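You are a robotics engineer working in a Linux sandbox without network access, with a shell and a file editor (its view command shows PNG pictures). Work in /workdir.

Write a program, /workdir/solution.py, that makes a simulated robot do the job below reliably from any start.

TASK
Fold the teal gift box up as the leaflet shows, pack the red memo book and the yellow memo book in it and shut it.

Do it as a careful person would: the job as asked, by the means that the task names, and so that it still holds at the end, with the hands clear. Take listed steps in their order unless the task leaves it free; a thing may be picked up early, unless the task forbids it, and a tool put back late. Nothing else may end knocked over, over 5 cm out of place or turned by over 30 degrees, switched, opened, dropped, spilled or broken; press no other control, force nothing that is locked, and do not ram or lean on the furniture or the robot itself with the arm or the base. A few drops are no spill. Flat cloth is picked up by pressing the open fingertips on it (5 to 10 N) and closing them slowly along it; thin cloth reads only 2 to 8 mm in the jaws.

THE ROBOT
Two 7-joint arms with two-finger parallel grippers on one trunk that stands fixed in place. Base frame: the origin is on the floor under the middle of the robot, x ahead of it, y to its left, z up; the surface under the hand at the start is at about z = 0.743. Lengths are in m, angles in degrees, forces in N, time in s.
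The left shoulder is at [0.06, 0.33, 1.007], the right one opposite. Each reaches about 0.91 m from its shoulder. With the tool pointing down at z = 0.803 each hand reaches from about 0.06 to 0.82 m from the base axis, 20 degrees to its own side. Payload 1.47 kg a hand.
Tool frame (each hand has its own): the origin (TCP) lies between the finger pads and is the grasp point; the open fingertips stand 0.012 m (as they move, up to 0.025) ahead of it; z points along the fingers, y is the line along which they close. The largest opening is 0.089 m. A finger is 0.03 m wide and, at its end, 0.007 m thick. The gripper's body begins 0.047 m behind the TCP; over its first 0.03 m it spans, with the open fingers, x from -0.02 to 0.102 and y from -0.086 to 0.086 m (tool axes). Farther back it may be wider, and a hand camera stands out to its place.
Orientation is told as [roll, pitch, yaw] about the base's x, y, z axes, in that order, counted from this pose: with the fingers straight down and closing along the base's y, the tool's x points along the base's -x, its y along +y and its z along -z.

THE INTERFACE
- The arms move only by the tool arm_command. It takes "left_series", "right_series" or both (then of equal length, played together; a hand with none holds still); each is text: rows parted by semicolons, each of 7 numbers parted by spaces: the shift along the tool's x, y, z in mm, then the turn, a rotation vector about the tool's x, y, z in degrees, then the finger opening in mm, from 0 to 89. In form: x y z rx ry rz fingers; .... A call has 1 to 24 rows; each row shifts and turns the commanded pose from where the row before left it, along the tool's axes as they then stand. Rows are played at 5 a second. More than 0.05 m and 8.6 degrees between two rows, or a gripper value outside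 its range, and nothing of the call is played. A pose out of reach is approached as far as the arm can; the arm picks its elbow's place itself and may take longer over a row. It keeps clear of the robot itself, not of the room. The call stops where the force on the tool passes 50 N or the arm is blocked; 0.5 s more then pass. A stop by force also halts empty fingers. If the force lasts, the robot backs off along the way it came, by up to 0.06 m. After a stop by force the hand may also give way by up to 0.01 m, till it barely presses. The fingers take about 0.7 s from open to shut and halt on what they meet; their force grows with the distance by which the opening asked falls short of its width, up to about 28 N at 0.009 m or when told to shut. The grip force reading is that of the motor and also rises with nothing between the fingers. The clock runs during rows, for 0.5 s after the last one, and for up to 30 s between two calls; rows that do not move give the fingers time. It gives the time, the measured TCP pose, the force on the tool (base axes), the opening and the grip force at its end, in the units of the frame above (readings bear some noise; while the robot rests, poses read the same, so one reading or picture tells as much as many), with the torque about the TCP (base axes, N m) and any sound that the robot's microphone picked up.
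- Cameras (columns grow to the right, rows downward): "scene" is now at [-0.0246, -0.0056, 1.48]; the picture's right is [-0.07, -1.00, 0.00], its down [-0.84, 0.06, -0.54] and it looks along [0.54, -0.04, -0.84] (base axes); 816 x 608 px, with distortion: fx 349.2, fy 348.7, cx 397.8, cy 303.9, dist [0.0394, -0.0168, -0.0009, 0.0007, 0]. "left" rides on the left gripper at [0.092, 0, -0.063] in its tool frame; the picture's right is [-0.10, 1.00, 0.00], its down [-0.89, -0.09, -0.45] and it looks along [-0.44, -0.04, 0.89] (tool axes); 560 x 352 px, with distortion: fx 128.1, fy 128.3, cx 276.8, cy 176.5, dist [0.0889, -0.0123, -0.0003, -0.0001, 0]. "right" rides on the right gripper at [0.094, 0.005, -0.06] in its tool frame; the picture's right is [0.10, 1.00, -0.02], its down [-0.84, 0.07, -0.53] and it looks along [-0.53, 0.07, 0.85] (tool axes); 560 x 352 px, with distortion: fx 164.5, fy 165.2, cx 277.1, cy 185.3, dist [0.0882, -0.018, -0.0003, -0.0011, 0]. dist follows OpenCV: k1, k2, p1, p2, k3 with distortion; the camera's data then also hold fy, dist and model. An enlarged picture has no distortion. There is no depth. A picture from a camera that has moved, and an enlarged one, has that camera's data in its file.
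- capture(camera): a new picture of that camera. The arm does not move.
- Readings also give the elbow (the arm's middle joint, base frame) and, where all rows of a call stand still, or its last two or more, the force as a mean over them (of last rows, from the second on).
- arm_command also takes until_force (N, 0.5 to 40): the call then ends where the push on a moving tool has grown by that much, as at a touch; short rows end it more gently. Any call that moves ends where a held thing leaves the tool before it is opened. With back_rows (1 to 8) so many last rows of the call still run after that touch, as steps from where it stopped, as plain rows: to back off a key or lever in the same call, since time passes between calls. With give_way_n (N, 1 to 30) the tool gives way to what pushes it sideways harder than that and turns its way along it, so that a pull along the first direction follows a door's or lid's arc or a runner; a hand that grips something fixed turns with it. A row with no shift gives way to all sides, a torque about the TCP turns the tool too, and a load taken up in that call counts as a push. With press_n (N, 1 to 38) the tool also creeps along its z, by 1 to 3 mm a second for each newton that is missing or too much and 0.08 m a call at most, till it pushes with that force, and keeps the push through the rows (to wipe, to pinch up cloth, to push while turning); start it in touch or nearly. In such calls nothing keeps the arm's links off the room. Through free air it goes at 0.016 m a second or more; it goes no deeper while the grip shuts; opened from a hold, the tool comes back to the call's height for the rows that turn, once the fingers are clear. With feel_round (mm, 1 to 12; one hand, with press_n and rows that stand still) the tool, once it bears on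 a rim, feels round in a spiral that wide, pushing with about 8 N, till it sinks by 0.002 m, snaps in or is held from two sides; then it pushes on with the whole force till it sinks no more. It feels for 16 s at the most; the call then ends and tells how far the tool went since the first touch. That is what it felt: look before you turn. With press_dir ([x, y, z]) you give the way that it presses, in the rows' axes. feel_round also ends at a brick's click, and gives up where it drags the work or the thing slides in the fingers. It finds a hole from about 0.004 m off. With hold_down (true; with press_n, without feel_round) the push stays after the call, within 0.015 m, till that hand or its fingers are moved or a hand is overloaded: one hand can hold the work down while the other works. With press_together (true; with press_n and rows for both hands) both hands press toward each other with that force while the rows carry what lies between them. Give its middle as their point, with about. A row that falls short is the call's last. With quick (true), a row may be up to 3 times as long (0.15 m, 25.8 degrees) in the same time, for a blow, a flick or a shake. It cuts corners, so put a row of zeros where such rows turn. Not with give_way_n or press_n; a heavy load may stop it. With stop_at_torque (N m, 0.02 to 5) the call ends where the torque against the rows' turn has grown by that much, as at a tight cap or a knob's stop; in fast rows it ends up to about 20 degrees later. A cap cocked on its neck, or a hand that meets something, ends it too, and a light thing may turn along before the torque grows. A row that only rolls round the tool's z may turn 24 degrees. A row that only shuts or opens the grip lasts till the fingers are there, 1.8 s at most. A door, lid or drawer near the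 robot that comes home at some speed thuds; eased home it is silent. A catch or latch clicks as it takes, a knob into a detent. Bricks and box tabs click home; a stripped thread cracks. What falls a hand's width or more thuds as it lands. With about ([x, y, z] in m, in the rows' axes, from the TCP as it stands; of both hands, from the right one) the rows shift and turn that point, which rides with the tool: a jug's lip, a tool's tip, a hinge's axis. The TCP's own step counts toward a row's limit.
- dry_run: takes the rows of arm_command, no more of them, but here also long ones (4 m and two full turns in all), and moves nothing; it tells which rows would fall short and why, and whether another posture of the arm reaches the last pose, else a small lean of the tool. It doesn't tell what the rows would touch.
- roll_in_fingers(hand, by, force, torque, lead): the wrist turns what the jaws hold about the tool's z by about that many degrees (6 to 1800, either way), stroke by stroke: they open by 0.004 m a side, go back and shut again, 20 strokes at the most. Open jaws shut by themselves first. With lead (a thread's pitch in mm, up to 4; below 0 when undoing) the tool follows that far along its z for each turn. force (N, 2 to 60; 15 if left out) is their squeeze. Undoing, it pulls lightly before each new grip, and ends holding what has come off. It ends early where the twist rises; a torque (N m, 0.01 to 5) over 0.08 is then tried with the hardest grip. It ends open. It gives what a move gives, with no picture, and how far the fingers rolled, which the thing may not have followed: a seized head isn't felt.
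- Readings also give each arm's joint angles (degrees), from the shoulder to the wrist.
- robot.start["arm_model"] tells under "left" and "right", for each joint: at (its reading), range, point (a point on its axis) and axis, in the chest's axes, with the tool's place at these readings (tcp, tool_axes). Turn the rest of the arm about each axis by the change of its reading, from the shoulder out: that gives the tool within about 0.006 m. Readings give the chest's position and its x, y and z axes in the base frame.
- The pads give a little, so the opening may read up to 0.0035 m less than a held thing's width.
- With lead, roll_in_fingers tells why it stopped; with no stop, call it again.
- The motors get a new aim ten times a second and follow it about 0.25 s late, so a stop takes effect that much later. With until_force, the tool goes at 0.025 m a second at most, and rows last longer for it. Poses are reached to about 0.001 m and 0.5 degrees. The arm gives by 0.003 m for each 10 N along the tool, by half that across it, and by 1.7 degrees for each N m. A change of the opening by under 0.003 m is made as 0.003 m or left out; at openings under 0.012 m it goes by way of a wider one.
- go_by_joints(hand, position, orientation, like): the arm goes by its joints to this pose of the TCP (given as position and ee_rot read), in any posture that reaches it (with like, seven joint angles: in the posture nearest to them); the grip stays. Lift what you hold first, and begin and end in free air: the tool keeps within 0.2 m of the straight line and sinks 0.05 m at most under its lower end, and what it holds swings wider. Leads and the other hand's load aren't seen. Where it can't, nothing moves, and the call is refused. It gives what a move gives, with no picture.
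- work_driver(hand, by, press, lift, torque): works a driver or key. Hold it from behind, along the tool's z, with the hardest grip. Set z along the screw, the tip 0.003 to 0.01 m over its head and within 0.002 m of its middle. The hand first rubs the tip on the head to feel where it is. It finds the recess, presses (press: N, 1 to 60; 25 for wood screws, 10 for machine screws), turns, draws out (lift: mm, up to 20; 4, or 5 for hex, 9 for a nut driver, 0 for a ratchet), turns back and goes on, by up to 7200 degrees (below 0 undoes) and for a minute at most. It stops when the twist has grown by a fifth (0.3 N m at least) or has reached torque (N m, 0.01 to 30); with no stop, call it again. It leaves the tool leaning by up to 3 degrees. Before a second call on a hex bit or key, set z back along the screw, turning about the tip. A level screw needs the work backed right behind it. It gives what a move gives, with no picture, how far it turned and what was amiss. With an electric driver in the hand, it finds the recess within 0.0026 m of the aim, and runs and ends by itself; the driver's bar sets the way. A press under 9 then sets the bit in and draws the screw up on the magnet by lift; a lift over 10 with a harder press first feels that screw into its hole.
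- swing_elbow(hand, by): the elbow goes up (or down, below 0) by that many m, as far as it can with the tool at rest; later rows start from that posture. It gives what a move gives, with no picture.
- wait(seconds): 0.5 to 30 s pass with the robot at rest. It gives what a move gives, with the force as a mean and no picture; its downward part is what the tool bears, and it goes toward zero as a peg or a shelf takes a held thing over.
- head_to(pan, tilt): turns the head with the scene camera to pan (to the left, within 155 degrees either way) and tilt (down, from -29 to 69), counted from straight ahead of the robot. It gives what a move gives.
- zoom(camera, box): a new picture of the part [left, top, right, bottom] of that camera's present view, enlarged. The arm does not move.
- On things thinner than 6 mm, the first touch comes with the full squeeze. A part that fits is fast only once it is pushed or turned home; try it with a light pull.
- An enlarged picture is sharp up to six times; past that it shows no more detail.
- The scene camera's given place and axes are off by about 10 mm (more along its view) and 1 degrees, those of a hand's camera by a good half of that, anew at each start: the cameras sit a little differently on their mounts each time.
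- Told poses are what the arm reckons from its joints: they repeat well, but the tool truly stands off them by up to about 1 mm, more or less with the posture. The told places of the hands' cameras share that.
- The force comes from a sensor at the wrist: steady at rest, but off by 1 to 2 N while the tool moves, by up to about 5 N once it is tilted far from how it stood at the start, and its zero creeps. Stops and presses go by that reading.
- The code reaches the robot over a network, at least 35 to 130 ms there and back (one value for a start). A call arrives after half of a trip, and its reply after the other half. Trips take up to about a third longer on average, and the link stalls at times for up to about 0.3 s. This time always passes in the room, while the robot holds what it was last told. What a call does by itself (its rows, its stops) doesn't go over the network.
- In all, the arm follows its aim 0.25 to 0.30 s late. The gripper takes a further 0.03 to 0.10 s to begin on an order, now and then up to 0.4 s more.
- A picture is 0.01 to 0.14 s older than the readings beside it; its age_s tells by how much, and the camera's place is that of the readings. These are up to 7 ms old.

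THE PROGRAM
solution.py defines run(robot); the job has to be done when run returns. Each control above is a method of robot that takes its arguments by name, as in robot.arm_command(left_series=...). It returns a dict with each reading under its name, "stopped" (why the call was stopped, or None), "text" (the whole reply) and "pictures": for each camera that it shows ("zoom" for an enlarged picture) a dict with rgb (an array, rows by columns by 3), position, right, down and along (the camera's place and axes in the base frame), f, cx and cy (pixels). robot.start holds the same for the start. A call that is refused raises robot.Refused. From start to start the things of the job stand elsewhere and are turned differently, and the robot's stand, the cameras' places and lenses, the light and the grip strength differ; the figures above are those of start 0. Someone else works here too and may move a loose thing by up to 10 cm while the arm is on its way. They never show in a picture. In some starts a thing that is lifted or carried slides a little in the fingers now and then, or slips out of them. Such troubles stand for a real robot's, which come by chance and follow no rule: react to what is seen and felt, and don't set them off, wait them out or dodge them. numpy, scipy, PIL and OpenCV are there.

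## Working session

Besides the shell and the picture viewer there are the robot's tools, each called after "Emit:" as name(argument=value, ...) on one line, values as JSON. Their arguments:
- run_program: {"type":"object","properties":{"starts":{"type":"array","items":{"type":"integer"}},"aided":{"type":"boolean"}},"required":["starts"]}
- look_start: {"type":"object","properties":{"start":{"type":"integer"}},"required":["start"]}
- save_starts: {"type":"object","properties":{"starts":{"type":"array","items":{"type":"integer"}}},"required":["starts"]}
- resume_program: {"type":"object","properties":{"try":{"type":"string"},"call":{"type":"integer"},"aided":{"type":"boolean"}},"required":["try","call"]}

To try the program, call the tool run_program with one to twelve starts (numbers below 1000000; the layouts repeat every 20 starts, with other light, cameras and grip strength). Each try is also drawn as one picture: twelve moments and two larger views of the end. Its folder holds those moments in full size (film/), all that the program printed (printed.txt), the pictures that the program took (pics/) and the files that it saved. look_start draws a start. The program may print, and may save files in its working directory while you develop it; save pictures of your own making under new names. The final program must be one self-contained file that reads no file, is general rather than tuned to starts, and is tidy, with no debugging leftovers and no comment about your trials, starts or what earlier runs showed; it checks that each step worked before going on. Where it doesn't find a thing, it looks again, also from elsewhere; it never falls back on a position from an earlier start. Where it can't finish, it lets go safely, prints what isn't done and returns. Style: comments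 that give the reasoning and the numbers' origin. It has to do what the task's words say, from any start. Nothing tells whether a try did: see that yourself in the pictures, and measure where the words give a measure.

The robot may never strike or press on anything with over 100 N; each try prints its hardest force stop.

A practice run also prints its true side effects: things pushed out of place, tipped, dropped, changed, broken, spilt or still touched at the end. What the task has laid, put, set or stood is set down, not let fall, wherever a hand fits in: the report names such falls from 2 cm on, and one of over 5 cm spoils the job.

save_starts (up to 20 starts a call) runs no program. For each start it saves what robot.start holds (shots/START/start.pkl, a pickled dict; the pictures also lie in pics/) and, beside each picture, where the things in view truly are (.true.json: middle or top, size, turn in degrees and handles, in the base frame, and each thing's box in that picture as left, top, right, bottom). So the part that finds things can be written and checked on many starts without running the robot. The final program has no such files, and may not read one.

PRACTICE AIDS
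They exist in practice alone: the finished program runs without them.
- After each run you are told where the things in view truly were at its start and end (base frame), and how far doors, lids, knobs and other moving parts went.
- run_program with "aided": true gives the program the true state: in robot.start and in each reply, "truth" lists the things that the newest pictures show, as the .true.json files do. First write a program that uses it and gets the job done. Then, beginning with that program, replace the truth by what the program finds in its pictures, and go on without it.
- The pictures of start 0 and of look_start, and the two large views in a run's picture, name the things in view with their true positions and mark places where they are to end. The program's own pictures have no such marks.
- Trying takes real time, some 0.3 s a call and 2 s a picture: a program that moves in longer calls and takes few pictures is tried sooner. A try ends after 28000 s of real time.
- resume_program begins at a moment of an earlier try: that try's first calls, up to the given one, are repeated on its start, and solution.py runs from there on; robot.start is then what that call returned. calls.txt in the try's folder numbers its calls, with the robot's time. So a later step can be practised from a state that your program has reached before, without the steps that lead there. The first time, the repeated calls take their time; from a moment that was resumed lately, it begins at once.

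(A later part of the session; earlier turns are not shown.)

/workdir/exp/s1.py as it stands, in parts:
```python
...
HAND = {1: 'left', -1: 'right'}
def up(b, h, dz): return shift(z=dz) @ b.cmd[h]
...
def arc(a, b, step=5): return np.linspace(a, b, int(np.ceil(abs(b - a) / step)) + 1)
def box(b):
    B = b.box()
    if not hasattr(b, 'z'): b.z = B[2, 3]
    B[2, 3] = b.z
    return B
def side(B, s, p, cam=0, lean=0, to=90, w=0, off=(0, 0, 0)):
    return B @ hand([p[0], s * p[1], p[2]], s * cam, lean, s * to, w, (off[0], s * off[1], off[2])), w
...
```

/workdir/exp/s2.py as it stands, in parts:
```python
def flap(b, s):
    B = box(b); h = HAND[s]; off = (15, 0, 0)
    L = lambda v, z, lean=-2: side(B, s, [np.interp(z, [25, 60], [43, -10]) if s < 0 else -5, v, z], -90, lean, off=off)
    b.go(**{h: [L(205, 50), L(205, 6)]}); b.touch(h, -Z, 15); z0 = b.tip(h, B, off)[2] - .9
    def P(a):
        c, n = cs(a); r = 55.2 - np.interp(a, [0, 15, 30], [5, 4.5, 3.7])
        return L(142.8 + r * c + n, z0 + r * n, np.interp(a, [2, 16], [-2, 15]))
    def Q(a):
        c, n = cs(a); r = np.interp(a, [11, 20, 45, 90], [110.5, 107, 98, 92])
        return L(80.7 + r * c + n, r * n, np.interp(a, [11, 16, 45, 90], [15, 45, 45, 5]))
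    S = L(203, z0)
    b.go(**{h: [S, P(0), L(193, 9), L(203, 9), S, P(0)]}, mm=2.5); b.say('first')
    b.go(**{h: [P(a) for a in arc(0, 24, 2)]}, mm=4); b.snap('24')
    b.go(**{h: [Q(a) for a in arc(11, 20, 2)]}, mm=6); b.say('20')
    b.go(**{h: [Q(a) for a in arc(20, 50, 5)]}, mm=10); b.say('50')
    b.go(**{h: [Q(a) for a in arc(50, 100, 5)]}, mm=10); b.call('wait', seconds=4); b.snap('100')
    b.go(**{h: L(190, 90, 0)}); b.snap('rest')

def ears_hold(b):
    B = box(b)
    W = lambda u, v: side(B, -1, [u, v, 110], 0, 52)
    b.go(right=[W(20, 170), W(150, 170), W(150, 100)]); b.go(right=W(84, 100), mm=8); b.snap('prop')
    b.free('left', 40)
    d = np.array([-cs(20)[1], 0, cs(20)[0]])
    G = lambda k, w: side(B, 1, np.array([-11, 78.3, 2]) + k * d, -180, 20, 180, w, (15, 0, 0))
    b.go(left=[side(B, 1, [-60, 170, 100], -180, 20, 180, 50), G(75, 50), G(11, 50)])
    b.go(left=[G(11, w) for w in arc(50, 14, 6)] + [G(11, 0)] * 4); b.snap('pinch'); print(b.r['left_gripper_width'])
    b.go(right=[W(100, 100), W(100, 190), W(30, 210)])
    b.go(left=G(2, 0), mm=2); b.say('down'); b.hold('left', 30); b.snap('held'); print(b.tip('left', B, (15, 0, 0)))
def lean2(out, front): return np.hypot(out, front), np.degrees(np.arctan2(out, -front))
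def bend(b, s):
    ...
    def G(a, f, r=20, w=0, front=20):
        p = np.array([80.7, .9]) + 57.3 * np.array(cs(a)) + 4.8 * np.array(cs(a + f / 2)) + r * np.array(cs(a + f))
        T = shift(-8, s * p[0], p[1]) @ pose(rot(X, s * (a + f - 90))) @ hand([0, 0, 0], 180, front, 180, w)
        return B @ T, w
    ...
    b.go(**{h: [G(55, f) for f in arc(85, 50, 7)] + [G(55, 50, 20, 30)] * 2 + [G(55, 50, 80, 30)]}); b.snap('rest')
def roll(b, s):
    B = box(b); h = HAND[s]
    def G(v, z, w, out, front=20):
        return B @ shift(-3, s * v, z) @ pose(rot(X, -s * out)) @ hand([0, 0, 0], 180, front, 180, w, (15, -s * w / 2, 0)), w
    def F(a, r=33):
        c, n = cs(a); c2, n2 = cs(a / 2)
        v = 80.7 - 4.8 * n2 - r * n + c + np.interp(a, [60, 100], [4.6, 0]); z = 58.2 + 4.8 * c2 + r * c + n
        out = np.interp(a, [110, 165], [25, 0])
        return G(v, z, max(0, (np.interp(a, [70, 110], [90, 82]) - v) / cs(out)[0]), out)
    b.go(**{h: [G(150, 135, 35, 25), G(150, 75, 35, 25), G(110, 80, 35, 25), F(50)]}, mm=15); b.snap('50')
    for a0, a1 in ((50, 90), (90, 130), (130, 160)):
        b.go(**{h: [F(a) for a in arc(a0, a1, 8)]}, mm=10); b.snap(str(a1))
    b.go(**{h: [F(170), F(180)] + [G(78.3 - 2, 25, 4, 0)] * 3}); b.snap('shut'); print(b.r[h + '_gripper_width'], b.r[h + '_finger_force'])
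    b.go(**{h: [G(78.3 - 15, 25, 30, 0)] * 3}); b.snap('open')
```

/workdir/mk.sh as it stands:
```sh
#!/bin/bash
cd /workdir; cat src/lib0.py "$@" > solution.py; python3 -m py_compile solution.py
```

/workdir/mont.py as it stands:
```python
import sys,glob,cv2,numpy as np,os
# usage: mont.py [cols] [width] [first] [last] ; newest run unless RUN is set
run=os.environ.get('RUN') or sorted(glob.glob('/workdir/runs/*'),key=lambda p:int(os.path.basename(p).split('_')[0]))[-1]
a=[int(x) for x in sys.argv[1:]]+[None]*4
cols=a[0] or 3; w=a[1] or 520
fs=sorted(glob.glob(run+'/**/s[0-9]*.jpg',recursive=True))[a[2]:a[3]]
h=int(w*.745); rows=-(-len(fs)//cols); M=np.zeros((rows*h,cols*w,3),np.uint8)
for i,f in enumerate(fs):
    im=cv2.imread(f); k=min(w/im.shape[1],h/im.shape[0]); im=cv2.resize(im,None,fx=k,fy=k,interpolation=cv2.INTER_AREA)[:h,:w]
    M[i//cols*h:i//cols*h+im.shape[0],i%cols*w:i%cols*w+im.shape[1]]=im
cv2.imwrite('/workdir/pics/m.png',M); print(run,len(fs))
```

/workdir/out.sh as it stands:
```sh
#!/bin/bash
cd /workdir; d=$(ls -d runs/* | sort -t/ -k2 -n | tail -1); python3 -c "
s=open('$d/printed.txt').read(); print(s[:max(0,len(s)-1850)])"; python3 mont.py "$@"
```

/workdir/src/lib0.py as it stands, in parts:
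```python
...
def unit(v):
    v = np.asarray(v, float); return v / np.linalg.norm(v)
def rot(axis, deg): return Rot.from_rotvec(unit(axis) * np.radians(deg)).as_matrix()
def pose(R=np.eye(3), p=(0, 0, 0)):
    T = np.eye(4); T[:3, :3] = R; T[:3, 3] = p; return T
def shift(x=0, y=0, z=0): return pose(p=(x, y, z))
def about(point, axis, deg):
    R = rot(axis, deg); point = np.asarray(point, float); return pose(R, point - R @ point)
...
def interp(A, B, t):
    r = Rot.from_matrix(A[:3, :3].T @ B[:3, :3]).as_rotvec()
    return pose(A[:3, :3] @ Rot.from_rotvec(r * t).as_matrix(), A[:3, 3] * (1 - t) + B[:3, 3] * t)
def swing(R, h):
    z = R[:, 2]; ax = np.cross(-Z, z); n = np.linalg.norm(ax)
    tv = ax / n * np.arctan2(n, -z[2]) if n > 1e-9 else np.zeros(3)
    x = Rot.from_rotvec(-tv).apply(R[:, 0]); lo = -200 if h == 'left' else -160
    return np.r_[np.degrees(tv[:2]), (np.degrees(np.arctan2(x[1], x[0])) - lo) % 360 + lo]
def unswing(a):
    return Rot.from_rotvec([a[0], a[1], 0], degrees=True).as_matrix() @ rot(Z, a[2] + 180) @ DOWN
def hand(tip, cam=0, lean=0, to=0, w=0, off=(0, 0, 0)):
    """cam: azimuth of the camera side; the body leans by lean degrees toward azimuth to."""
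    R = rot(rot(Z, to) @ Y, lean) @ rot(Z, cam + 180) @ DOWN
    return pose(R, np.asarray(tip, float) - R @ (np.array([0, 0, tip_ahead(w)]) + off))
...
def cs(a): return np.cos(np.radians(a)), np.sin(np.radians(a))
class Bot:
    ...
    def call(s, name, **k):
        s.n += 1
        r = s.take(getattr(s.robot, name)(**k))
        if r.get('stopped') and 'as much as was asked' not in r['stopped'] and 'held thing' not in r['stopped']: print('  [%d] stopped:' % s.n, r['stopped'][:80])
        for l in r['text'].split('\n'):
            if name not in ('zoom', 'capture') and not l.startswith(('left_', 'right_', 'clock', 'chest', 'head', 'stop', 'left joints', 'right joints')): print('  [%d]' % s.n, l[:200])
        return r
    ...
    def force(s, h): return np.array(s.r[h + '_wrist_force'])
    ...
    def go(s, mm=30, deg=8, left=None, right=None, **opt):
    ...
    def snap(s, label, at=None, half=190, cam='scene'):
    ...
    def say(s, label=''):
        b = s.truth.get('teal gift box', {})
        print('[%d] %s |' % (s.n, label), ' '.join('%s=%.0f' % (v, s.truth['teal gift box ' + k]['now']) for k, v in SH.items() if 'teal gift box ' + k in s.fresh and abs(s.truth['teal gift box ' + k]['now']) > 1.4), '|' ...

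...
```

View /workdir/pics/m.png

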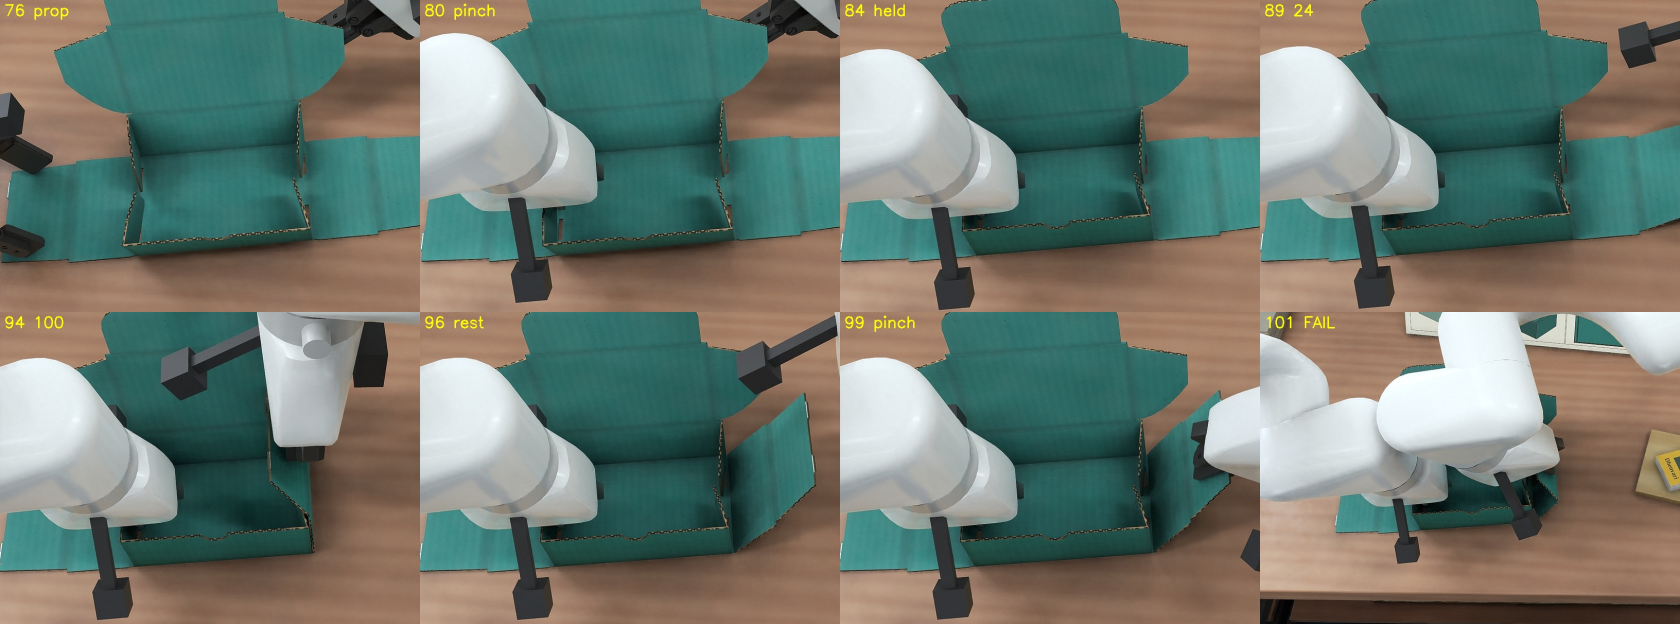

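```bash
cd /workdir
python3 - <<'E'
s=open('/workdir/exp/s2.py').read()
s=s.replace("[G(150, 135, 35, 25), G(150, 75, 35, 25), G(110, 80, 35, 25), F(50)]}, mm=15); b.snap('50')","[G(190, 90, 0, 25), G(170, 60, 0, 25), G(130, 80, 0, 25), F(0)]}, mm=15); b.snap('0')")
s=s.replace("((50, 90), (90, 130), (130, 160))","((0, 50), (50, 90), (90, 130), (130, 160))")
open('/workdir/exp/s2.py','w').write(s)
E
cat > exp/r.py <<'E'
N0 = 96
def main(b):
    b.call('capture', camera='scene'); roll(b, -1)
    b.go(right=up(b, 'right', 70)); b.go(right=shift(y=-100) @ b.cmd['right']); b.snap('end', half=130)
E
./mk.sh exp/s1.py exp/s2.py exp/r.py
```

```text
(no output)
```

Emit:
resume_program(try="033_start12", call=96, aided=true)

```text
start 12: the program ran to its end; ended at 271 s after 19 calls; force stops 0; side effects: gift box is still touched; gift box left front ear is still touched; gift box left back ear is still touched; gift box left side is still touched; picture: runs/034_start12/film.png
truly, at the start (base frame, m): teal gift box middle [0.437, 0.099, 0.736], turned -86.0 degrees; red memo book middle [0.435, -0.299, 0.753], turned -137.0 degrees; teal gift box inside top [0.441, 0.099, 0.737], turned -86.0 degrees; yellow memo book middle [0.467, -0.211, 0.753], turned -166.0 degrees; stock board middle [0.452, -0.254, 0.74], turned -19.0 degrees; teal gift box left outer wall middle [0.428, 0.208, 0.736], turned to -0.0 degrees (shut 90.0, open 0.0); teal gift box left wall top middle [0.426, 0.239, 0.736], turned to 0.0 degrees (shut 90.0, open 0.0); teal gift box left back ear middle [0.509, 0.206, 0.736], turned to 0.0 degrees (shut 90.0, open 0.0); teal gift box left front ear middle [0.349, 0.194, 0.736], turned to -0.0 degrees (shut 90.0,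 open 0.0); teal gift box back wall middle [0.518, 0.105, 0.736], turned to -0.0 degrees (shut 90.0, open 0.0); teal gift box front wall middle [0.355, 0.093, 0.736], turned to 0.0 degrees (shut 90.0, open 0.0); teal gift box left inner wall middle [0.424, 0.269, 0.736], turned to 0.0 degrees (shut 90.0, open 0.0); teal gift box left lid wing middle [0.594, 0.204, 0.736], turned to 0.0 degrees (shut 90.0, open 0.0); teal gift box right outer wall middle [0.445, -0.01, 0.736], turned to -0.0 degrees (shut 90.0, open 0.0); teal gift box lid middle [0.599, 0.111, 0.736], turned to -0.0 degrees (shut 90.0, open 0.0); teal gift box right back ear middle [0.524, 0.003, 0.736], turned to 0.0 degrees (shut 90.0, open 0.0)
truly, at the end (base frame, m): teal gift box middle [0.45, 0.102, 0.736], turned -89.0 degrees; red memo book middle [0.435, -0.299, 0.753], turned -137.0 degrees; teal gift box inside top [0.454, 0.102, 0.737], turned -89.0 degrees; yellow memo book middle [0.467, -0.211, 0.753], turned -166.0 degrees; teal gift box left front ear middle [0.415, 0.18, 0.766], turned to 90.5 degrees (shut 90.0, open 0.0); teal gift box left back ear middle [0.478, 0.181, 0.762], turned to 90.3 degrees (shut 90.0, open 0.0); teal gift box left outer wall middle [0.448, 0.212, 0.736], turned to 0.0 degrees (shut 90.0, open 0.0); teal gift box left wall top middle [0.447, 0.243, 0.736], turned to -0.3 degrees (shut 90.0, open 0.0); teal gift box front wall middle [0.393, 0.101, 0.764], turned to 82.5 degrees (shut 90.0, open 0.0); teal gift box right wall top middle [0.453, -0.014, 0.783], turned to 25.8 degrees (shut 90.0, open 0.0); teal gift box left inner wall middle [0.446, 0.273, 0.736], turned to 0.2 degrees (shut 90.0, open 0.0); teal gift box back wall middle [0.503,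 0.104, 0.765], turned to 91.6 degrees (shut 90.0, open 0.0); teal gift box right lid wing middle [0.505, 0.01, 0.847], turned to -1.5 degrees (shut 90.0, open 0.0); teal gift box left lid wing middle [0.5, 0.197, 0.847], turned to 0.1 degrees (shut 90.0, open 0.0); teal gift box right inner wall middle [0.453, 0.009, 0.8], turned to 72.5 degrees (shut 90.0, open 0.0); teal gift box right outer wall middle [0.453, 0.004, 0.759], turned to 51.7 degrees (shut 90.0, open 0.0)
truly, parts that move: teal gift box left outer wall turns from 90 (shut) to 0 (open) degrees: -0 at the start, -0 to 0.1 on the way, 0 at the end; teal gift box left wall top turns from 90 (shut) to 0 (open) degrees: 0 at the start, -0.4 to 0 on the way, -0.3 at the end; teal gift box left back ear turns from 90 (shut) to 0 (open) degrees: 0 at the start, 0 to 96 on the way, 90.3 at the end; teal gift box left front ear turns from 90 (shut) to 0 (open) degrees: -0 at the start, -0 to 101 on the way, 90.5 at the end; teal gift box back wall turns from 90 (shut) to 0 (open) degrees: -0 at the start, -0 to 92 on the way, 91.6 at the end; teal gift box front wall turns from 90 (shut) to 0 (open) degrees: 0 at the start, 0 to 82.5 on the way, 82.5 at the end; teal gift box left inner wall turns from 90 (shut) to 0 (open) degrees: 0 at the start, 0 to 0.4 on the way, 0.2 at the end; teal gift box left lid wing turns from 90 (shut) to 0 (open) degrees: 0 at the start, 0 to 0.1 on the way, 0.1 at the end
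[100] 0 | F=82 B=92 RO=85 RT=6 RI=8 LFE=90 LBE=90 RBE=96 RW=-2 | [0.45, 0.102, 0.736] -89.0 0 FL [-6.1  3.  29.1] FR [ 0.  -0.5  0.2]
[102] 50 | F=82 RO=91 RT=19 RI=28 LFE=90 RFE=103 LBE=90 RBE=96 RW=-4 | [0.45, 0.102, 0.736] -89.0 0 FL [-6.1  2.7 28.7] FR [-0.2 -0.6  1.6]
[104] 90 | F=82 RO=91 RT=21 RI=70 LFE=90 RFE=103 LBE=90 RBE=96 RW=-3 | [0.45, 0.102, 0.736] -89.0 0 FL [-7.9  3.3 30.8] FR [ 0.  -0.3  1. ]
[106] 130 | F=82 B=92 RO=90 RT=17 RI=112 LFE=90 RFE=97 LBE=90 RBE=97 RW=-3 | [0.45, 0.102, 0.736] -89.0 0 FL [-7.4  3.2 31.7] FR [0.2 0.4 1. ]
[108] 160 | F=82 B=92 RO=90 RT=23 RI=134 LFE=90 RFE=90 LBE=90 RBE=93 RW=-3 | [0.45, 0.102, 0.736] -89.0 0 FL [-7.   3.3 30.8] FR [0.2 0.1 3.1]
[110] shut | F=82 B=92 RO=90 RT=54 RI=126 LFE=90 RFE=90 LBE=90 RBE=90 RW=-2 | [0.45, 0.102, 0.736] -89.0 0 FL [-6.4  3.  31. ] FR [ 0.1 -0.7  4.2]
0.0064 6.9
[112] open | F=82 B=92 RO=90 RT=42 RI=118 LFE=90 RFE=89 LBE=90 RBE=90 RW=-2 | [0.45, 0.102, 0.736] -89.0 0 FL [-6.8  2.9 30.5] FR [0.1 0.8 0.4]
[115] end | F=82 B=92 RO=52 RT=26 RI=72 LFE=90 LBE=90 RW=-2 | [0.45, 0.102, 0.736] -89.0 0 FL [-6.6  3.1 30.7] FR [ 0.3 -0.2  0.1]
```

```bash
cd /workdir && ./out.sh 4 420
```

```text
/workdir/runs/034_start12 8
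```

View /workdir/pics/m.png

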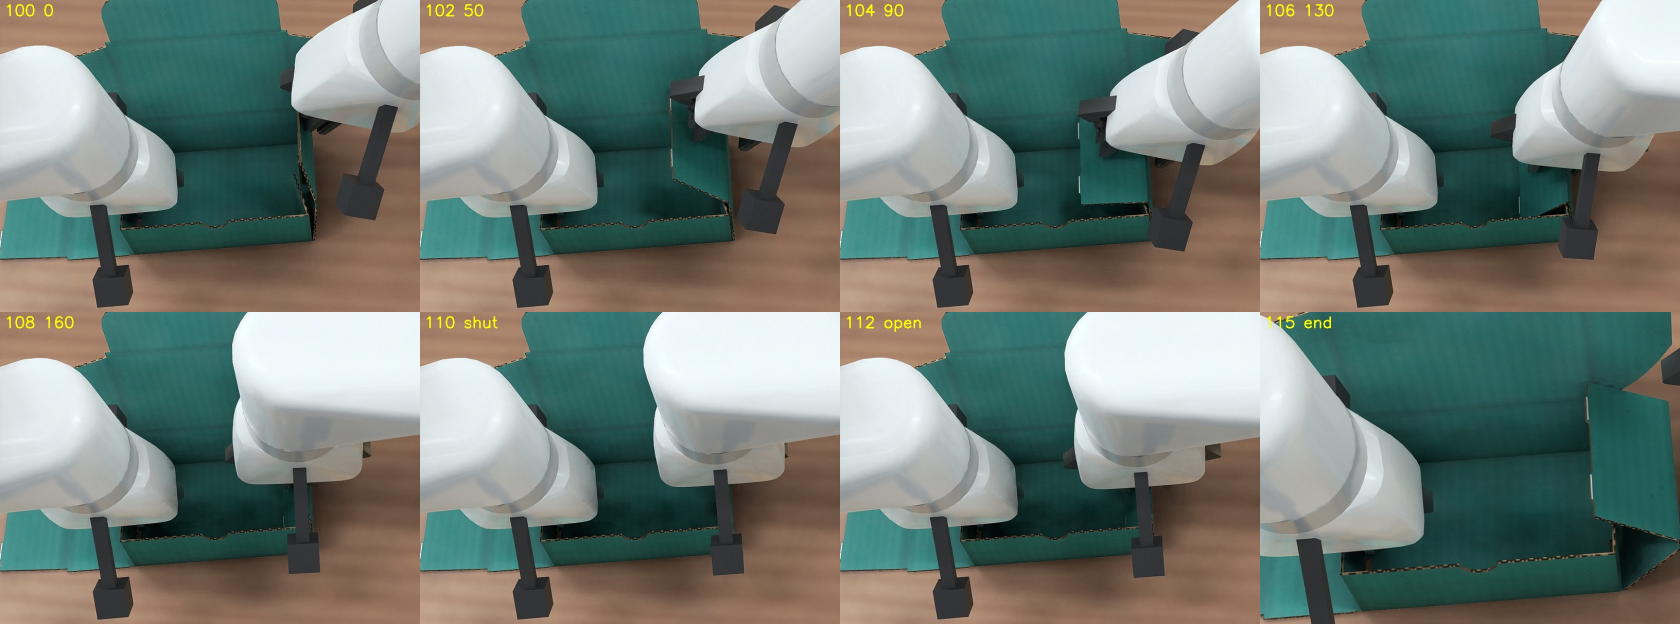

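```bash
cd /workdir && cat > exp/r.py <<'E'
N0 = 110
def main(b):
    b.call('capture', camera='scene'); B = box(b); s = -1; h = 'right'; b.w[h] = 4
    def G(v, z, w, out=0, front=20):
        return B @ shift(-3, s * v, z) @ pose(rot(X, -s * out)) @ hand([0, 0, 0], 180, front, 180, w, (15, 0, 0)), w
    def rep(l): b.say(l); print('   w', b.r[h + '_gripper_width'], b.r[h + '_finger_force'])
    b.go(right=G(78.3, 20, 4), mm=2); rep('z20')
    b.go(right=[G(78.3, 20, 0)] * 3); rep('w0')
    for z in (16, 12, 8, 4):
        b.go(right=G(78.3, z, 0), mm=2); rep('z%d' % z)
    b.go(right=[G(78.3, 4, 30)] * 3); rep('open')
    b.go(right=up(b, 'right', 80)); b.go(right=shift(y=-100) @ b.cmd['right']); b.snap('end', half=130)
E
./mk.sh exp/s1.py exp/s2.py exp/r.py
```

```text
(no output)
```

Emit:
resume_program(try="034_start12", call=110, aided=true)

```text
start 12: the program ran to its end; ended at 279 s after 12 calls; force stops 0; side effects: gift box is still touched; gift box left front ear is still touched; gift box left back ear is still touched; gift box left side is still touched; picture: runs/035_start12/film.png
truly, at the start (base frame, m): teal gift box middle [0.437, 0.099, 0.736], turned -86.0 degrees; red memo book middle [0.435, -0.299, 0.753], turned -137.0 degrees; teal gift box inside top [0.441, 0.099, 0.737], turned -86.0 degrees; yellow memo book middle [0.467, -0.211, 0.753], turned -166.0 degrees; stock board middle [0.452, -0.254, 0.74], turned -19.0 degrees; teal gift box left outer wall middle [0.428, 0.208, 0.736], turned to -0.0 degrees (shut 90.0, open 0.0); teal gift box left wall top middle [0.426, 0.239, 0.736], turned to 0.0 degrees (shut 90.0, open 0.0); teal gift box left back ear middle [0.509, 0.206, 0.736], turned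 to 0.0 degrees (shut 90.0, open 0.0); teal gift box left front ear middle [0.349, 0.194, 0.736], turned to -0.0 degrees (shut 90.0, open 0.0); teal gift box back wall middle [0.518, 0.105, 0.736], turned to -0.0 degrees (shut 90.0, open 0.0); teal gift box front wall middle [0.355, 0.093, 0.736], turned to 0.0 degrees (shut 90.0, open 0.0); teal gift box left inner wall middle [0.424, 0.269, 0.736], turned to 0.0 degrees (shut 90.0, open 0.0); teal gift box left lid wing middle [0.594, 0.204, 0.736], turned to 0.0 degrees (shut 90.0, open 0.0); teal gift box right outer wall middle [0.445, -0.01, 0.736], turned to -0.0 degrees (shut 90.0, open 0.0); teal gift box lid middle [0.599, 0.111, 0.736], turned to -0.0 degrees (shut 90.0, open 0.0); teal gift box right back ear middle [0.524, 0.003, 0.736], turned to 0.0 degrees (shut 90.0, open 0.0)
truly, at the end (base frame, m): teal gift box middle [0.45, 0.102, 0.736], turned -89.0 degrees; red memo book middle [0.435, -0.299, 0.753], turned -137.0 degrees; teal gift box inside top [0.454, 0.102, 0.737], turned -89.0 degrees; yellow memo book middle [0.467, -0.211, 0.753], turned -166.0 degrees; teal gift box left front ear middle [0.415, 0.18, 0.766], turned to 90.5 degrees (shut 90.0, open 0.0); teal gift box left back ear middle [0.478, 0.181, 0.762], turned to 90.3 degrees (shut 90.0, open 0.0); teal gift box left outer wall middle [0.448, 0.212, 0.736], turned to 0.0 degrees (shut 90.0, open 0.0); teal gift box left wall top middle [0.447, 0.243, 0.736], turned to -0.3 degrees (shut 90.0, open 0.0); teal gift box right wall top middle [0.453, -0.014, 0.783], turned to 30.3 degrees (shut 90.0, open 0.0); teal gift box front wall middle [0.393, 0.101, 0.764], turned to 82.5 degrees (shut 90.0, open 0.0); teal gift box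 left inner wall middle [0.446, 0.273, 0.736], turned to 0.2 degrees (shut 90.0, open 0.0); teal gift box back wall middle [0.503, 0.104, 0.765], turned to 91.5 degrees (shut 90.0, open 0.0); teal gift box right inner wall middle [0.453, 0.011, 0.798], turned to 72.5 degrees (shut 90.0, open 0.0); teal gift box right lid wing middle [0.505, 0.01, 0.847], turned to -1.5 degrees (shut 90.0, open 0.0); teal gift box left lid wing middle [0.5, 0.197, 0.847], turned to 0.1 degrees (shut 90.0, open 0.0); teal gift box right outer wall middle [0.453, 0.004, 0.759], turned to 51.8 degrees (shut 90.0, open 0.0)
truly, parts that move: teal gift box left outer wall turns from 90 (shut) to 0 (open) degrees: -0 at the start, -0 to -0 on the way, 0 at the end; teal gift box left wall top turns from 90 (shut) to 0 (open) degrees: 0 at the start, -0.3 to 0 on the way, -0.3 at the end; teal gift box left back ear turns from 90 (shut) to 0 (open) degrees: 0 at the start, 0 to 90.3 on the way, 90.3 at the end; teal gift box left front ear turns from 90 (shut) to 0 (open) degrees: -0 at the start, -0 to 90.5 on the way, 90.5 at the end; teal gift box back wall turns from 90 (shut) to 0 (open) degrees: -0 at the start, -0 to 91.8 on the way, 91.5 at the end; teal gift box front wall turns from 90 (shut) to 0 (open) degrees: 0 at the start, 0 to 82.5 on the way, 82.5 at the end; teal gift box left inner wall turns from 90 (shut) to 0 (open) degrees: 0 at the start, 0 to 0.2 on the way, 0.2 at the end; teal gift box left lid wing turns from 90 (shut) to 0 (open) degrees: 0 at the start, 0 to 0.1 on the way, 0.1 at the end
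[112] z20 | F=82 B=92 RO=90 RT=55 RI=125 LFE=90 RFE=90 RBE=90 RW=-2 | [0.45, 0.102, 0.736] -89.0 0 FL [-6.5  3.1 31.8] FR [ 0.5 -3.4 10.3]
   w 0.0064 8.7
[113] w0 | F=82 B=92 RO=90 RT=55 RI=125 LFE=90 RFE=90 RBE=90 RW=-2 | [0.45, 0.102, 0.736] -89.0 0 FL [-5.9  3.1 30.9] FR [ 0.3 -2.9 10.6]
   w 0.0064 27.9
[114] z16 | F=82 B=92 RO=90 RT=55 RI=125 LFE=90 RFE=90 RBE=90 RW=-2 | [0.45, 0.102, 0.736] -89.0 0 FL [-6.2  3.  29.9] FR [-1.7 -6.3 18.9]
   w 0.0064 28.0
[115] z12 | F=82 B=92 RO=90 RT=55 RI=124 LFE=90 RFE=90 RBE=90 RW=-2 | [0.45, 0.102, 0.736] -89.0 0 FL [-5.1  3.2 30.1] FR [ -4.  -10.2  27.3]
   w 0.0064 27.0
  [116] right off by 15.0 mm 0.9 deg [ -5.4 -12.4  33.9]
[116] z8 | F=82 B=92 RO=90 RT=55 RI=124 LFE=90 RFE=90 RBE=90 RW=-2 | [0.45, 0.102, 0.736] -89.0 0 FL [-5.6  3.1 29.2] FR [ -5.4 -12.4  33.9]
   w 0.0064 27.3
  [117] right off by 15.0 mm 1.0 deg [ -4.8 -10.9  34. ]
[117] z4 | F=82 B=92 RO=90 RT=56 RI=124 LFE=90 RFE=90 RBE=90 RW=-2 | [0.45, 0.102, 0.736] -89.0 0 FL [-5.4  3.  29.1] FR [ -4.8 -10.9  34. ]
   w 0.0064 28.2
[118] open | F=82 B=92 RO=90 RT=48 RI=119 LFE=90 RFE=90 RBE=90 RW=-2 | [0.45, 0.102, 0.736] -89.0 0 FL [-5.7  2.9 31.1] FR [0.2 0.6 0.5]
   w 0.0301 0.3
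[122] end | F=82 B=92 RO=52 RT=30 RI=72 LFE=90 LID=-2 RW=-2 | [0.45, 0.102, 0.736] -89.0 0 FL [-6.5  3.4 30.6] FR [0.  0.1 0.2]
```

```bash
cd /workdir && ./out.sh 1 700
```

```text
/workdir/runs/035_start12 1
```

View /workdir/pics/m.png

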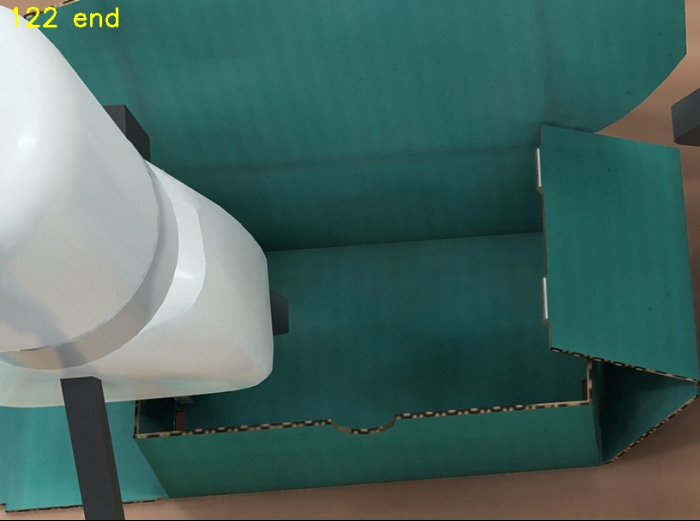

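```bash
cd /workdir
python3 - <<'E'
s=open('/workdir/exp/s2.py').read()
s=s[:s.index('def lean2')]+'''
def roll(b, s):
    B = box(b); h = HAND[s]
    def G(v, z, w, out, front=20):
        return B @ shift(-6, s * v, z) @ pose(rot(X, -s * out)) @ hand([0, 0, 0], 180, front, 180, w, (15, -s * w / 2, 0)), w
    def F(a):
        c, n = cs(a); c2, n2 = cs(np.interp(a, [0, 30, 105, 180], [0, 16, 85, 90])); r = np.interp(a, [100, 150], [8, 30])
        out = np.interp(a, [90, 160], [30, 0]); k = np.interp(a, [40, 70], [4.6, 0])
        v = 80.7 - 4.8 * n2 - r * n + c + k * cs(out)[0]; z = 58.2 + 4.8 * c2 + r * c + n - k * cs(out)[1]
        return G(v, z, max(24 * (a < 140), (82 - v) / cs(out)[0]), out)
    b.go(**{h: [G(190, 90, 24, 30), G(170, 50, 24, 30), G(130, 50, 24, 30), F(0)]}, mm=15); b.snap('0')
    for a0, a1 in ((0, 50), (50, 100), (100, 130), (130, 160)):
        b.go(**{h: [F(a) for a in arc(a0, a1, 8)]}, mm=10); b.say(str(a1))
    b.go(**{h: [G(78.3 - 2, 28, 4, 0)] * 3}); b.snap('shut'); print(b.r[h + '_gripper_width'], b.r[h + '_finger_force'])
    b.go(**{h: [G(78.3 - 15, 28, 30, 0)] * 3}); b.snap('open')
'''
open('/workdir/exp/s2.py','w').write(s)
E
cat > exp/r.py <<'E'
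N0 = 96
def main(b):
    b.call('capture', camera='scene'); roll(b, -1)
    b.go(right=up(b, 'right', 70)); b.go(right=shift(y=-100) @ b.cmd['right']); b.snap('end', half=130)
E
./mk.sh exp/s1.py exp/s2.py exp/r.py
```

```text
(no output)
```

Emit:
resume_program(try="033_start12", call=96, aided=true)

```text
start 12: the program ran to its end; ended at 260 s after 7 calls; force stops 0; side effects: gift box is still touched; gift box left front ear is still touched; gift box left back ear is still touched; gift box right inner is still touched; gift box left side is still touched; picture: runs/036_start12/film.png
truly, at the start (base frame, m): teal gift box middle [0.437, 0.099, 0.736], turned -86.0 degrees; red memo book middle [0.435, -0.299, 0.753], turned -137.0 degrees; teal gift box inside top [0.441, 0.099, 0.737], turned -86.0 degrees; yellow memo book middle [0.467, -0.211, 0.753], turned -166.0 degrees; stock board middle [0.452, -0.254, 0.74], turned -19.0 degrees; teal gift box left outer wall middle [0.428, 0.208, 0.736], turned to -0.0 degrees (shut 90.0, open 0.0); teal gift box left wall top middle [0.426, 0.239, 0.736], turned to 0.0 degrees (shut 90.0, open 0.0); teal gift box left back ear middle [0.509, 0.206, 0.736], turned to 0.0 degrees (shut 90.0, open 0.0); teal gift box left front ear middle [0.349, 0.194, 0.736], turned to -0.0 degrees (shut 90.0, open 0.0); teal gift box back wall middle [0.518, 0.105, 0.736], turned to -0.0 degrees (shut 90.0, open 0.0); teal gift box front wall middle [0.355, 0.093, 0.736], turned to 0.0 degrees (shut 90.0, open 0.0); teal gift box left inner wall middle [0.424, 0.269, 0.736], turned to 0.0 degrees (shut 90.0, open 0.0); teal gift box left lid wing middle [0.594, 0.204, 0.736], turned to 0.0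 degrees (shut 90.0, open 0.0); teal gift box right outer wall middle [0.445, -0.01, 0.736], turned to -0.0 degrees (shut 90.0, open 0.0); teal gift box lid middle [0.599, 0.111, 0.736], turned to -0.0 degrees (shut 90.0, open 0.0); teal gift box right back ear middle [0.524, 0.003, 0.736], turned to 0.0 degrees (shut 90.0, open 0.0)
truly, at the end (base frame, m): teal gift box middle [0.45, 0.102, 0.736], turned -89.0 degrees; red memo book middle [0.435, -0.299, 0.753], turned -137.0 degrees; teal gift box inside top [0.454, 0.102, 0.737], turned -89.0 degrees; yellow memo book middle [0.467, -0.211, 0.753], turned -166.0 degrees; teal gift box left front ear middle [0.414, 0.18, 0.766], turned to 90.5 degrees (shut 90.0, open 0.0); teal gift box right wall top middle [0.452, 0.024, 0.795], turned to 51.5 degrees (shut 90.0, open 0.0); teal gift box left back ear middle [0.478, 0.181, 0.762], turned to 90.3 degrees (shut 90.0, open 0.0); teal gift box left outer wall middle [0.447, 0.212, 0.736], turned to 0.0 degrees (shut 90.0, open 0.0); teal gift box right inner wall middle [0.451, 0.051, 0.808], turned to 13.4 degrees (shut 90.0, open 0.0); teal gift box right outer wall middle [0.452, 0.022, 0.765], turned to 90.6 degrees (shut 90.0, open 0.0); teal gift box right lid wing middle [0.507, 0.01, 0.847], turned to -3.8 degrees (shut 90.0, open 0.0); teal gift box right back ear middle [0.481, 0.028, 0.762], turned to 97.7 degrees (shut 90.0, open 0.0); teal gift box right front ear middle [0.417, 0.028, 0.766], turned to 102.7 degrees (shut 90.0, open 0.0); teal gift box left wall top middle [0.447, 0.243, 0.736], turned to -0.3 degrees (shut 90.0, open 0.0); teal gift box front wall middle [0.393, 0.101, 0.764], turned to 82.3 degrees (shut 90.0, open 0.0); teal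 gift box left inner wall middle [0.446, 0.273, 0.736], turned to 0.2 degrees (shut 90.0, open 0.0)
truly, parts that move: teal gift box left outer wall turns from 90 (shut) to 0 (open) degrees: -0 at the start, -0 to -0 on the way, 0 at the end; teal gift box left wall top turns from 90 (shut) to 0 (open) degrees: 0 at the start, -0.3 to 0 on the way, -0.3 at the end; teal gift box left back ear turns from 90 (shut) to 0 (open) degrees: 0 at the start, 0 to 90.3 on the way, 90.3 at the end; teal gift box left front ear turns from 90 (shut) to 0 (open) degrees: -0 at the start, -0 to 90.5 on the way, 90.5 at the end; teal gift box back wall turns from 90 (shut) to 0 (open) degrees: -0 at the start, -0 to 91.8 on the way, 91.6 at the end; teal gift box front wall turns from 90 (shut) to 0 (open) degrees: 0 at the start, 0 to 82.4 on the way, 82.3 at the end; teal gift box left inner wall turns from 90 (shut) to 0 (open) degrees: 0 at the start, 0 to 0.2 on the way, 0.2 at the end; teal gift box left lid wing turns from 90 (shut) to 0 (open) degrees: 0 at the start, 0 to 0.1 on the way, 0.1 at the end
[100] 0 | F=82 B=92 RO=89 RT=4 RI=5 LFE=90 RFE=103 RBE=96 RW=-4 | [0.45, 0.102, 0.736] -89.0 0 FL [-6.3  3.  28.9] FR [-0.1 -1.1 -0.3]
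[101] 50 | F=82 B=92 RO=91 RT=18 RI=15 LFE=90 RFE=103 RBE=98 RW=-4 | [0.45, 0.102, 0.736] -89.0 0 FL [-6.5  2.8 28. ] FR [-0.2 -3.1  4.6]
  [102] right hand out of reach, approached as far as the arm can: row 8 (row 8: joint 1, 7 at its end (1 is at the shoulder); short by 0.002 m and 3.0 degrees)
[103] FAIL | F=82 B=92 RO=91 RT=51 RI=14 LFE=90 RFE=103 RBE=98 RW=-4 | [0.45, 0.102, 0.736] -89.0 0 FL [-7.8  3.2 30. ] FR [ 0.2 -2.3  7.4]
HALT reach [[174.0, -22.6, -129.2, 142.4, 32.8, -13.8, -172.9]]
```

```bash
cd /workdir && ./out.sh 4 420
```

```text
/workdir/runs/036_start12 2
```

View /workdir/pics/m.png

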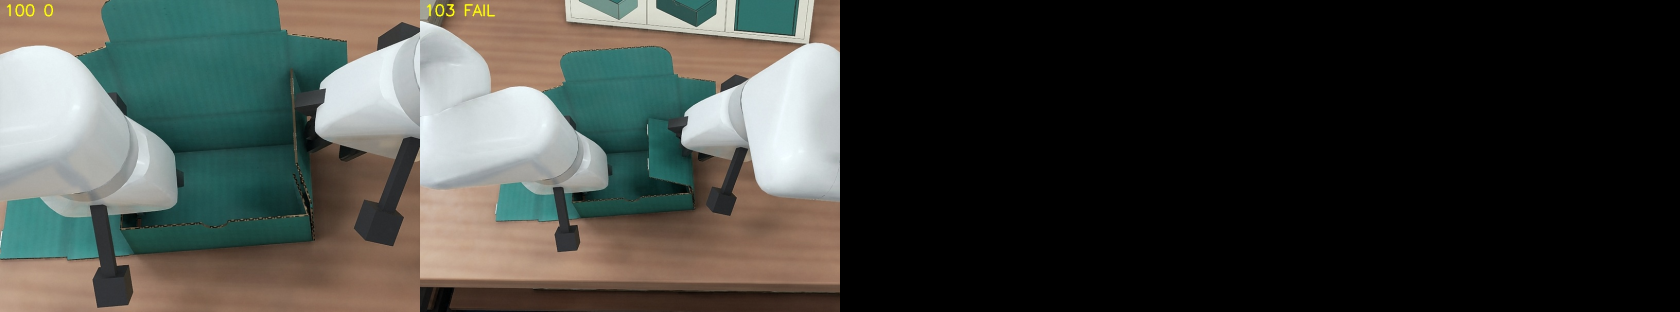

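```bash
cd /workdir && python3 - <<'E'
import pickle
s=pickle.load(open('shots/12/start.pkl','rb'))
print(s.keys())
import json
for h in ('left','right'):
    m=s['arm_model'][h]; print(h, type(m)); print(json.dumps(m)[:1500])
E
grep -h "joint angles\|elbow" -r runs/036_start12/* 2>/dev/null | head -3; ls runs/036_start12/pics | head
```

```text
dict_keys(['stopped', 'text', 'clock', 'left_position', 'left_ee_rot', 'left_wrist_force', 'left_moment', 'left_gripper_width', 'left_finger_force', 'left_joint angles', 'left_elbow', 'right_position', 'right_ee_rot', 'right_wrist_force', 'right_moment', 'right_gripper_width', 'right_finger_force', 'right_joint angles', 'right_elbow', 'chest position', 'chest axes', 'head pan, tilt', 'pictures', 'arm_model'])
left <class 'dict'>
{"at": [49.72, -13.51, -22.44, 120.57, -5.35, 72.08, -150.55], "range": [[-175.0, 175.0], [-116.0, 118.0], [-175.0, 175.0], [-3.0, 181.0], [-175.0, 175.0], [-95.0, 178.0], [-175.0, 175.0]], "point": [[0.06, 0.33, 0.0], [0.06, 0.33, 0.0], [0.0158, 0.3822, 0.2849], [0.0616, 0.3592, 0.2962], [0.3694, 0.1933, 0.2639], [0.3694, 0.1933, 0.2639], [0.4354, 0.1559, 0.1668]], "axis": [[0.0, 0.0, -1.0], [0.7629, 0.6465, 0.0], [0.151, -0.1782, -0.9723], [0.4652, 0.8807, -0.0892], [-0.8278, 0.4685, 0.3087], [0.4924, 0.8704, -0.0005], [0.0011, -0.0001, 1.0]], "slides": [false, false, false, false, false, false, false], "tcp": [0.4353, 0.1559, 0.017], "tool_axes": [[-1.0, 0.0009, 0.0011], [0.0009, 1.0, 0.0001], [-0.0011, 0.0001, -1.0]]}
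right <class 'dict'>
{"at": [118.04, -45.02, -84.89, 100.83, -45.01, 85.91, -140.67], "range": [[-175.0, 175.0], [-116.0, 118.0], [-175.0, 175.0], [-3.0, 181.0], [-175.0, 175.0], [-95.0, 178.0], [-175.0, 175.0]], "point": [[0.06, -0.33, 0.0], [0.06, -0.33, 0.0], [0.1574, -0.5129, 0.2071], [0.202, -0.4854, 0.2104], [0.5041, -0.3089, 0.2408], [0.5041, -0.3089, 0.2408], [0.563, -0.2608, 0.1438]], "axis": [[0.0, 0.0, 1.0], [-0.8826, -0.4702, 0.0], [0.3326, -0.6243, 0.7069], [-0.4096, 0.5795, 0.7045], [0.7718, 0.6318, -0.071], [-0.6335, 0.7737, -0.0012], [0.001, -0.0007, -1.0]], "slides": [false, false, false, false, false, false, false], "tcp": [0.5631, -0.2609, -0.006], "tool_axes": [[-1.0, 0.0003, -0.001], [0.0003, 1.0, -0.0007], [0.001, -0.0007, -1.0]]}
            if 'out of reach' in r['text']: s.fail('reach %s' % [s.r[h + '_joint angles'] for h in ways])
129_zoom.json
129_zoom.png
130_scene.json
130_scene.png
132_scene.json
132_scene.png
133_zoom.json
133_zoom.png
136_zoom.json
136_zoom.png
```

```bash
cd /workdir && cat > arm.py <<'E'
import pickle, numpy as np
exec(open('/workdir/src/lib0.py').read().split('class Bot')[0])
S=pickle.load(open('/workdir/shots/12/start.pkl','rb'))
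class Arm:
    def __init__(a,h):
        m=S['arm_model'][h]; a.h=h; a.q0=np.array(m['at']); a.rng=np.array(m['range']); a.P=np.array(m['point'])*1000+[0,0,1007]; a.A=np.array(m['axis'])
        a.T0=pose(np.array(m['tool_axes']).T,np.array(m['tcp'])*1000+[0,0,1007]); a.s=1 if h=='left' else -1
    def fk(a,q):
        T=np.eye(4); P=[];A=[]
        for i in range(7):
            P.append(T[:3,:3]@a.P[i]+T[:3,3]); A.append(T[:3,:3]@a.A[i]); T=T@about(a.P[i],a.A[i],q[i]-a.q0[i])
        return T@a.T0,np.array(P),np.array(A)
    def swivel(a,P):
        d=unit(P[4]-P[0]); e=P[3]-P[0]; up=unit(Z-d*d[2]); sd=np.cross(up,d)*a.s
        return np.degrees(np.arctan2(e@sd,e@up))
    def ik(a,T,q,sw=25,it=30):
        q=q.copy()
        for k in range(it):
            F,P,A=a.fk(q)
            e=np.r_[(T[:3,3]-F[:3,3])/300,Rot.from_matrix(T[:3,:3]@F[:3,:3].T).as_rotvec(),np.radians(sw-a.swivel(P))*.3]
            if np.abs(e).max()<1e-3: break
            J=np.zeros((7,7)); J[:3]=np.cross(A,F[:3,3]-P).T/300; J[3:6]=A.T
            d=unit(P[4]-P[0]); ev=P[3]-P[0]; ev=ev-d*(ev@d); t=-a.s*np.cross(d,ev)/(ev@ev)
            J[6,:3]=np.cross(A[:3],P[3]-P[:3])@t*.3
            dq=J.T@np.linalg.solve(J@J.T+1e-4*np.eye(7),e); q+=np.degrees(dq*min(1,.3/np.abs(dq).max()))
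        return q,np.abs(e[:6]).max()
    def reach(a,T,sw=25,q=None,n=10):
        q=a.q0 if q is None else q; F=a.fk(q)[0]; sa,sb=swing(F[:3,:3],a.h),swing(T[:3,:3],a.h)
        for t in np.arange(1,n+1)/n: q,e=a.ik(pose(unswing(sa+(sb-sa)*t),F[:3,3]*(1-t)+T[:3,3]*t),q,sw,6 if t<1 else 40)
        return q,e
L,R=Arm('left'),Arm('right')
if __name__=='__main__':
    np.set_printoptions(precision=0,suppress=True,linewidth=200)
    for a,q in ((L,L.q0),(R,R.q0),(R,[174.0,-22.6,-129.2,142.4,32.8,-13.8,-172.9]),(R,[175.4,-60,-101,108.6,-81.7,99.4,-87.8]),(L,[70.7,-30.6,-42.1,126.4,-20.4,78.1,-142.7]),(R,[65.8,-13.6,-35.7,116.3,-8.2,75.1,-146.9])): print(a.swivel(a.fk(np.array(q))[1]))
    for x,y in ((400,100),(450,100),(520,100),(450,200)):
      for a in (R,L):
        o=[]
        for out,fr in ((0,0),(0,20),(15,10),(15,20),(30,0),(30,20)):
            T=shift(x,y+a.s*70,735+60)@pose(rot(X,-a.s*out))@hand([0,0,0],180,fr,180)
            o.append(' '.join(str(a.reach(T,sw)[0][5:]) for sw in (10,)))
        print(x,y,a.h,*o)
E
python3 arm.py
```

```text
6.505559912180523
53.244303234664514
17.34172416518313
59.02305491995934
27.521197259786877
10.1352637691316
400 100 right [  42. -123.] [ 33. -88.] [  14. -117.] [ 12. -76.] [  17. -185.] [-3. 10.]
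400 100 left [  36. -142.] [  19. -104.] [  13. -164.] [  -2. -120.] [  30. -204.] [   8. -251.]
450 100 right [  45. -128.] [ 32. -95.] [  16. -127.] [ 11. -87.] [  21. -183.] [  -5. -263.]
450 100 left [  38. -146.] [  19. -109.] [  15. -168.] [  -1. -137.] [  33. -203.] [  10. -245.]
520 100 right [  50. -134.] [  33. -104.] [  21. -137.] [  12. -105.] [  28. -181.] [  -2. -215.]
520 100 left [  42. -150.] [  19. -118.] [  19. -171.] [   2. -158.] [  37. -200.] [  12. -235.]
450 200 right [  53. -123.] [ 40. -95.] [  22. -117.] [ 18. -87.] [  20. -169.] [ -1. -50.]
450 200 left [  37. -159.] [  12. -128.] [  20. -189.] [   4. -203.] [  41. -211.] [  20. -241.]
```

```bash
cd /workdir
python3 - <<'E'
s=open('/workdir/exp/s2.py').read()
a=s.index('    def Q(a):'); e=s.index('def ears_hold')
s=s[:a]+'''    def Q(a):
        c, n = cs(a); r = np.interp(a, [11, 20, 45, 85], [110.5, 107, 98, 71])
        return L(80.7 + r * c + n, r * n, np.interp(a, [11, 16, 45, 90], [15, 45, 45, 15]))
    def F(a): return L(*rolled(a, 8), 15)
    S = L(203, z0)
    b.go(**{h: [S, P(0), L(193, 9), L(203, 9), S, P(0)]}, mm=2.5); b.say('first')
    b.go(**{h: [P(a) for a in arc(0, 24, 2)]}, mm=4); b.say('24')
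    b.go(**{h: [Q(a) for a in arc(11, 20, 2)] + [Q(a) for a in arc(20, 90, 5)]}, mm=10); b.say('90')
    b.go(**{h: [F(a) for a in arc(0, 100, 8)]}); b.call('wait', seconds=4); b.snap('100')
    b.go(**{h: [L(90, 72, 15), L(160, 70, 15), L(170, 90, 0)]}); b.snap('rest')
def rolled(a, r):
    c, n = cs(a); c2, n2 = cs(np.interp(a, [0, 30, 105, 180], [0, 16, 90, 90]))
    return 80.7 - 4.8 * n2 - r * n + c, 58.2 + 4.8 * c2 + r * c + n
'''+s[e:s.index('def roll(')]+'''
def roll(b, s):
    B = box(b); h = HAND[s]
    def G(v, z, w): return side(B, s, [-24, v, z], -180, 12, 180, w, (15, -w / 2, 0))
    def F(a):
        v, z = rolled(a, np.interp(a, [95, 125], [12, 30])); v += np.interp(a, [70, 100], [4.6, 0])
        return G(v, z, max(24 * (a < 120), 82 - v))
    b.go(**{h: [G(170, 90, 24), G(150, 62, 24), F(0)]}, mm=15); b.say('0')
    for a0, a1 in ((0, 95), (95, 130), (130, 160)):
        b.go(**{h: [F(a) for a in arc(a0, a1, 6)]}, mm=10); b.say(str(a1))
    b.go(**{h: [G(78.3 - 2, 28, 4)] * 3}); b.snap('shut'); print(b.r[h + '_gripper_width'], b.r[h + '_finger_force'])
    b.go(**{h: [G(78.3 - 15, 28, 30)] * 3}); b.say('open')
'''
s=s.replace('[43, -10]) if s < 0 else -5','[43, -15]) if s < 0 else np.interp(z, [25, 60], [0, -15])')
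open('/workdir/exp/s2.py','w').write(s)
E
cat > exp/r.py <<'E'
N0 = 84
def main(b):
    b.call('capture', camera='scene'); flap(b, -1); roll(b, -1)
    b.go(right=up(b, 'right', 70)); b.go(right=shift(y=-100) @ b.cmd['right']); b.snap('end', half=130)
E
python3 - <<'E'
s=open('/workdir/src/lib0.py').read()
s=s.replace("b.get('centre'), b.get('yaw'), b.get('tilt'), 'FL', s.force('left'), 'FR', s.force('right'))","*[round(v*1000) for v in b.get('centre',[])], b.get('yaw'), b.get('tilt'), 'L %.0f %.0f %.0f' % tuple(s.force('left')), 'R %.0f %.0f %.0f' % tuple(s.force('right')))")
open('/workdir/src/lib0.py','w').write(s)
E
./mk.sh exp/s1.py exp/s2.py exp/r.py
```

```text
(no output)
```

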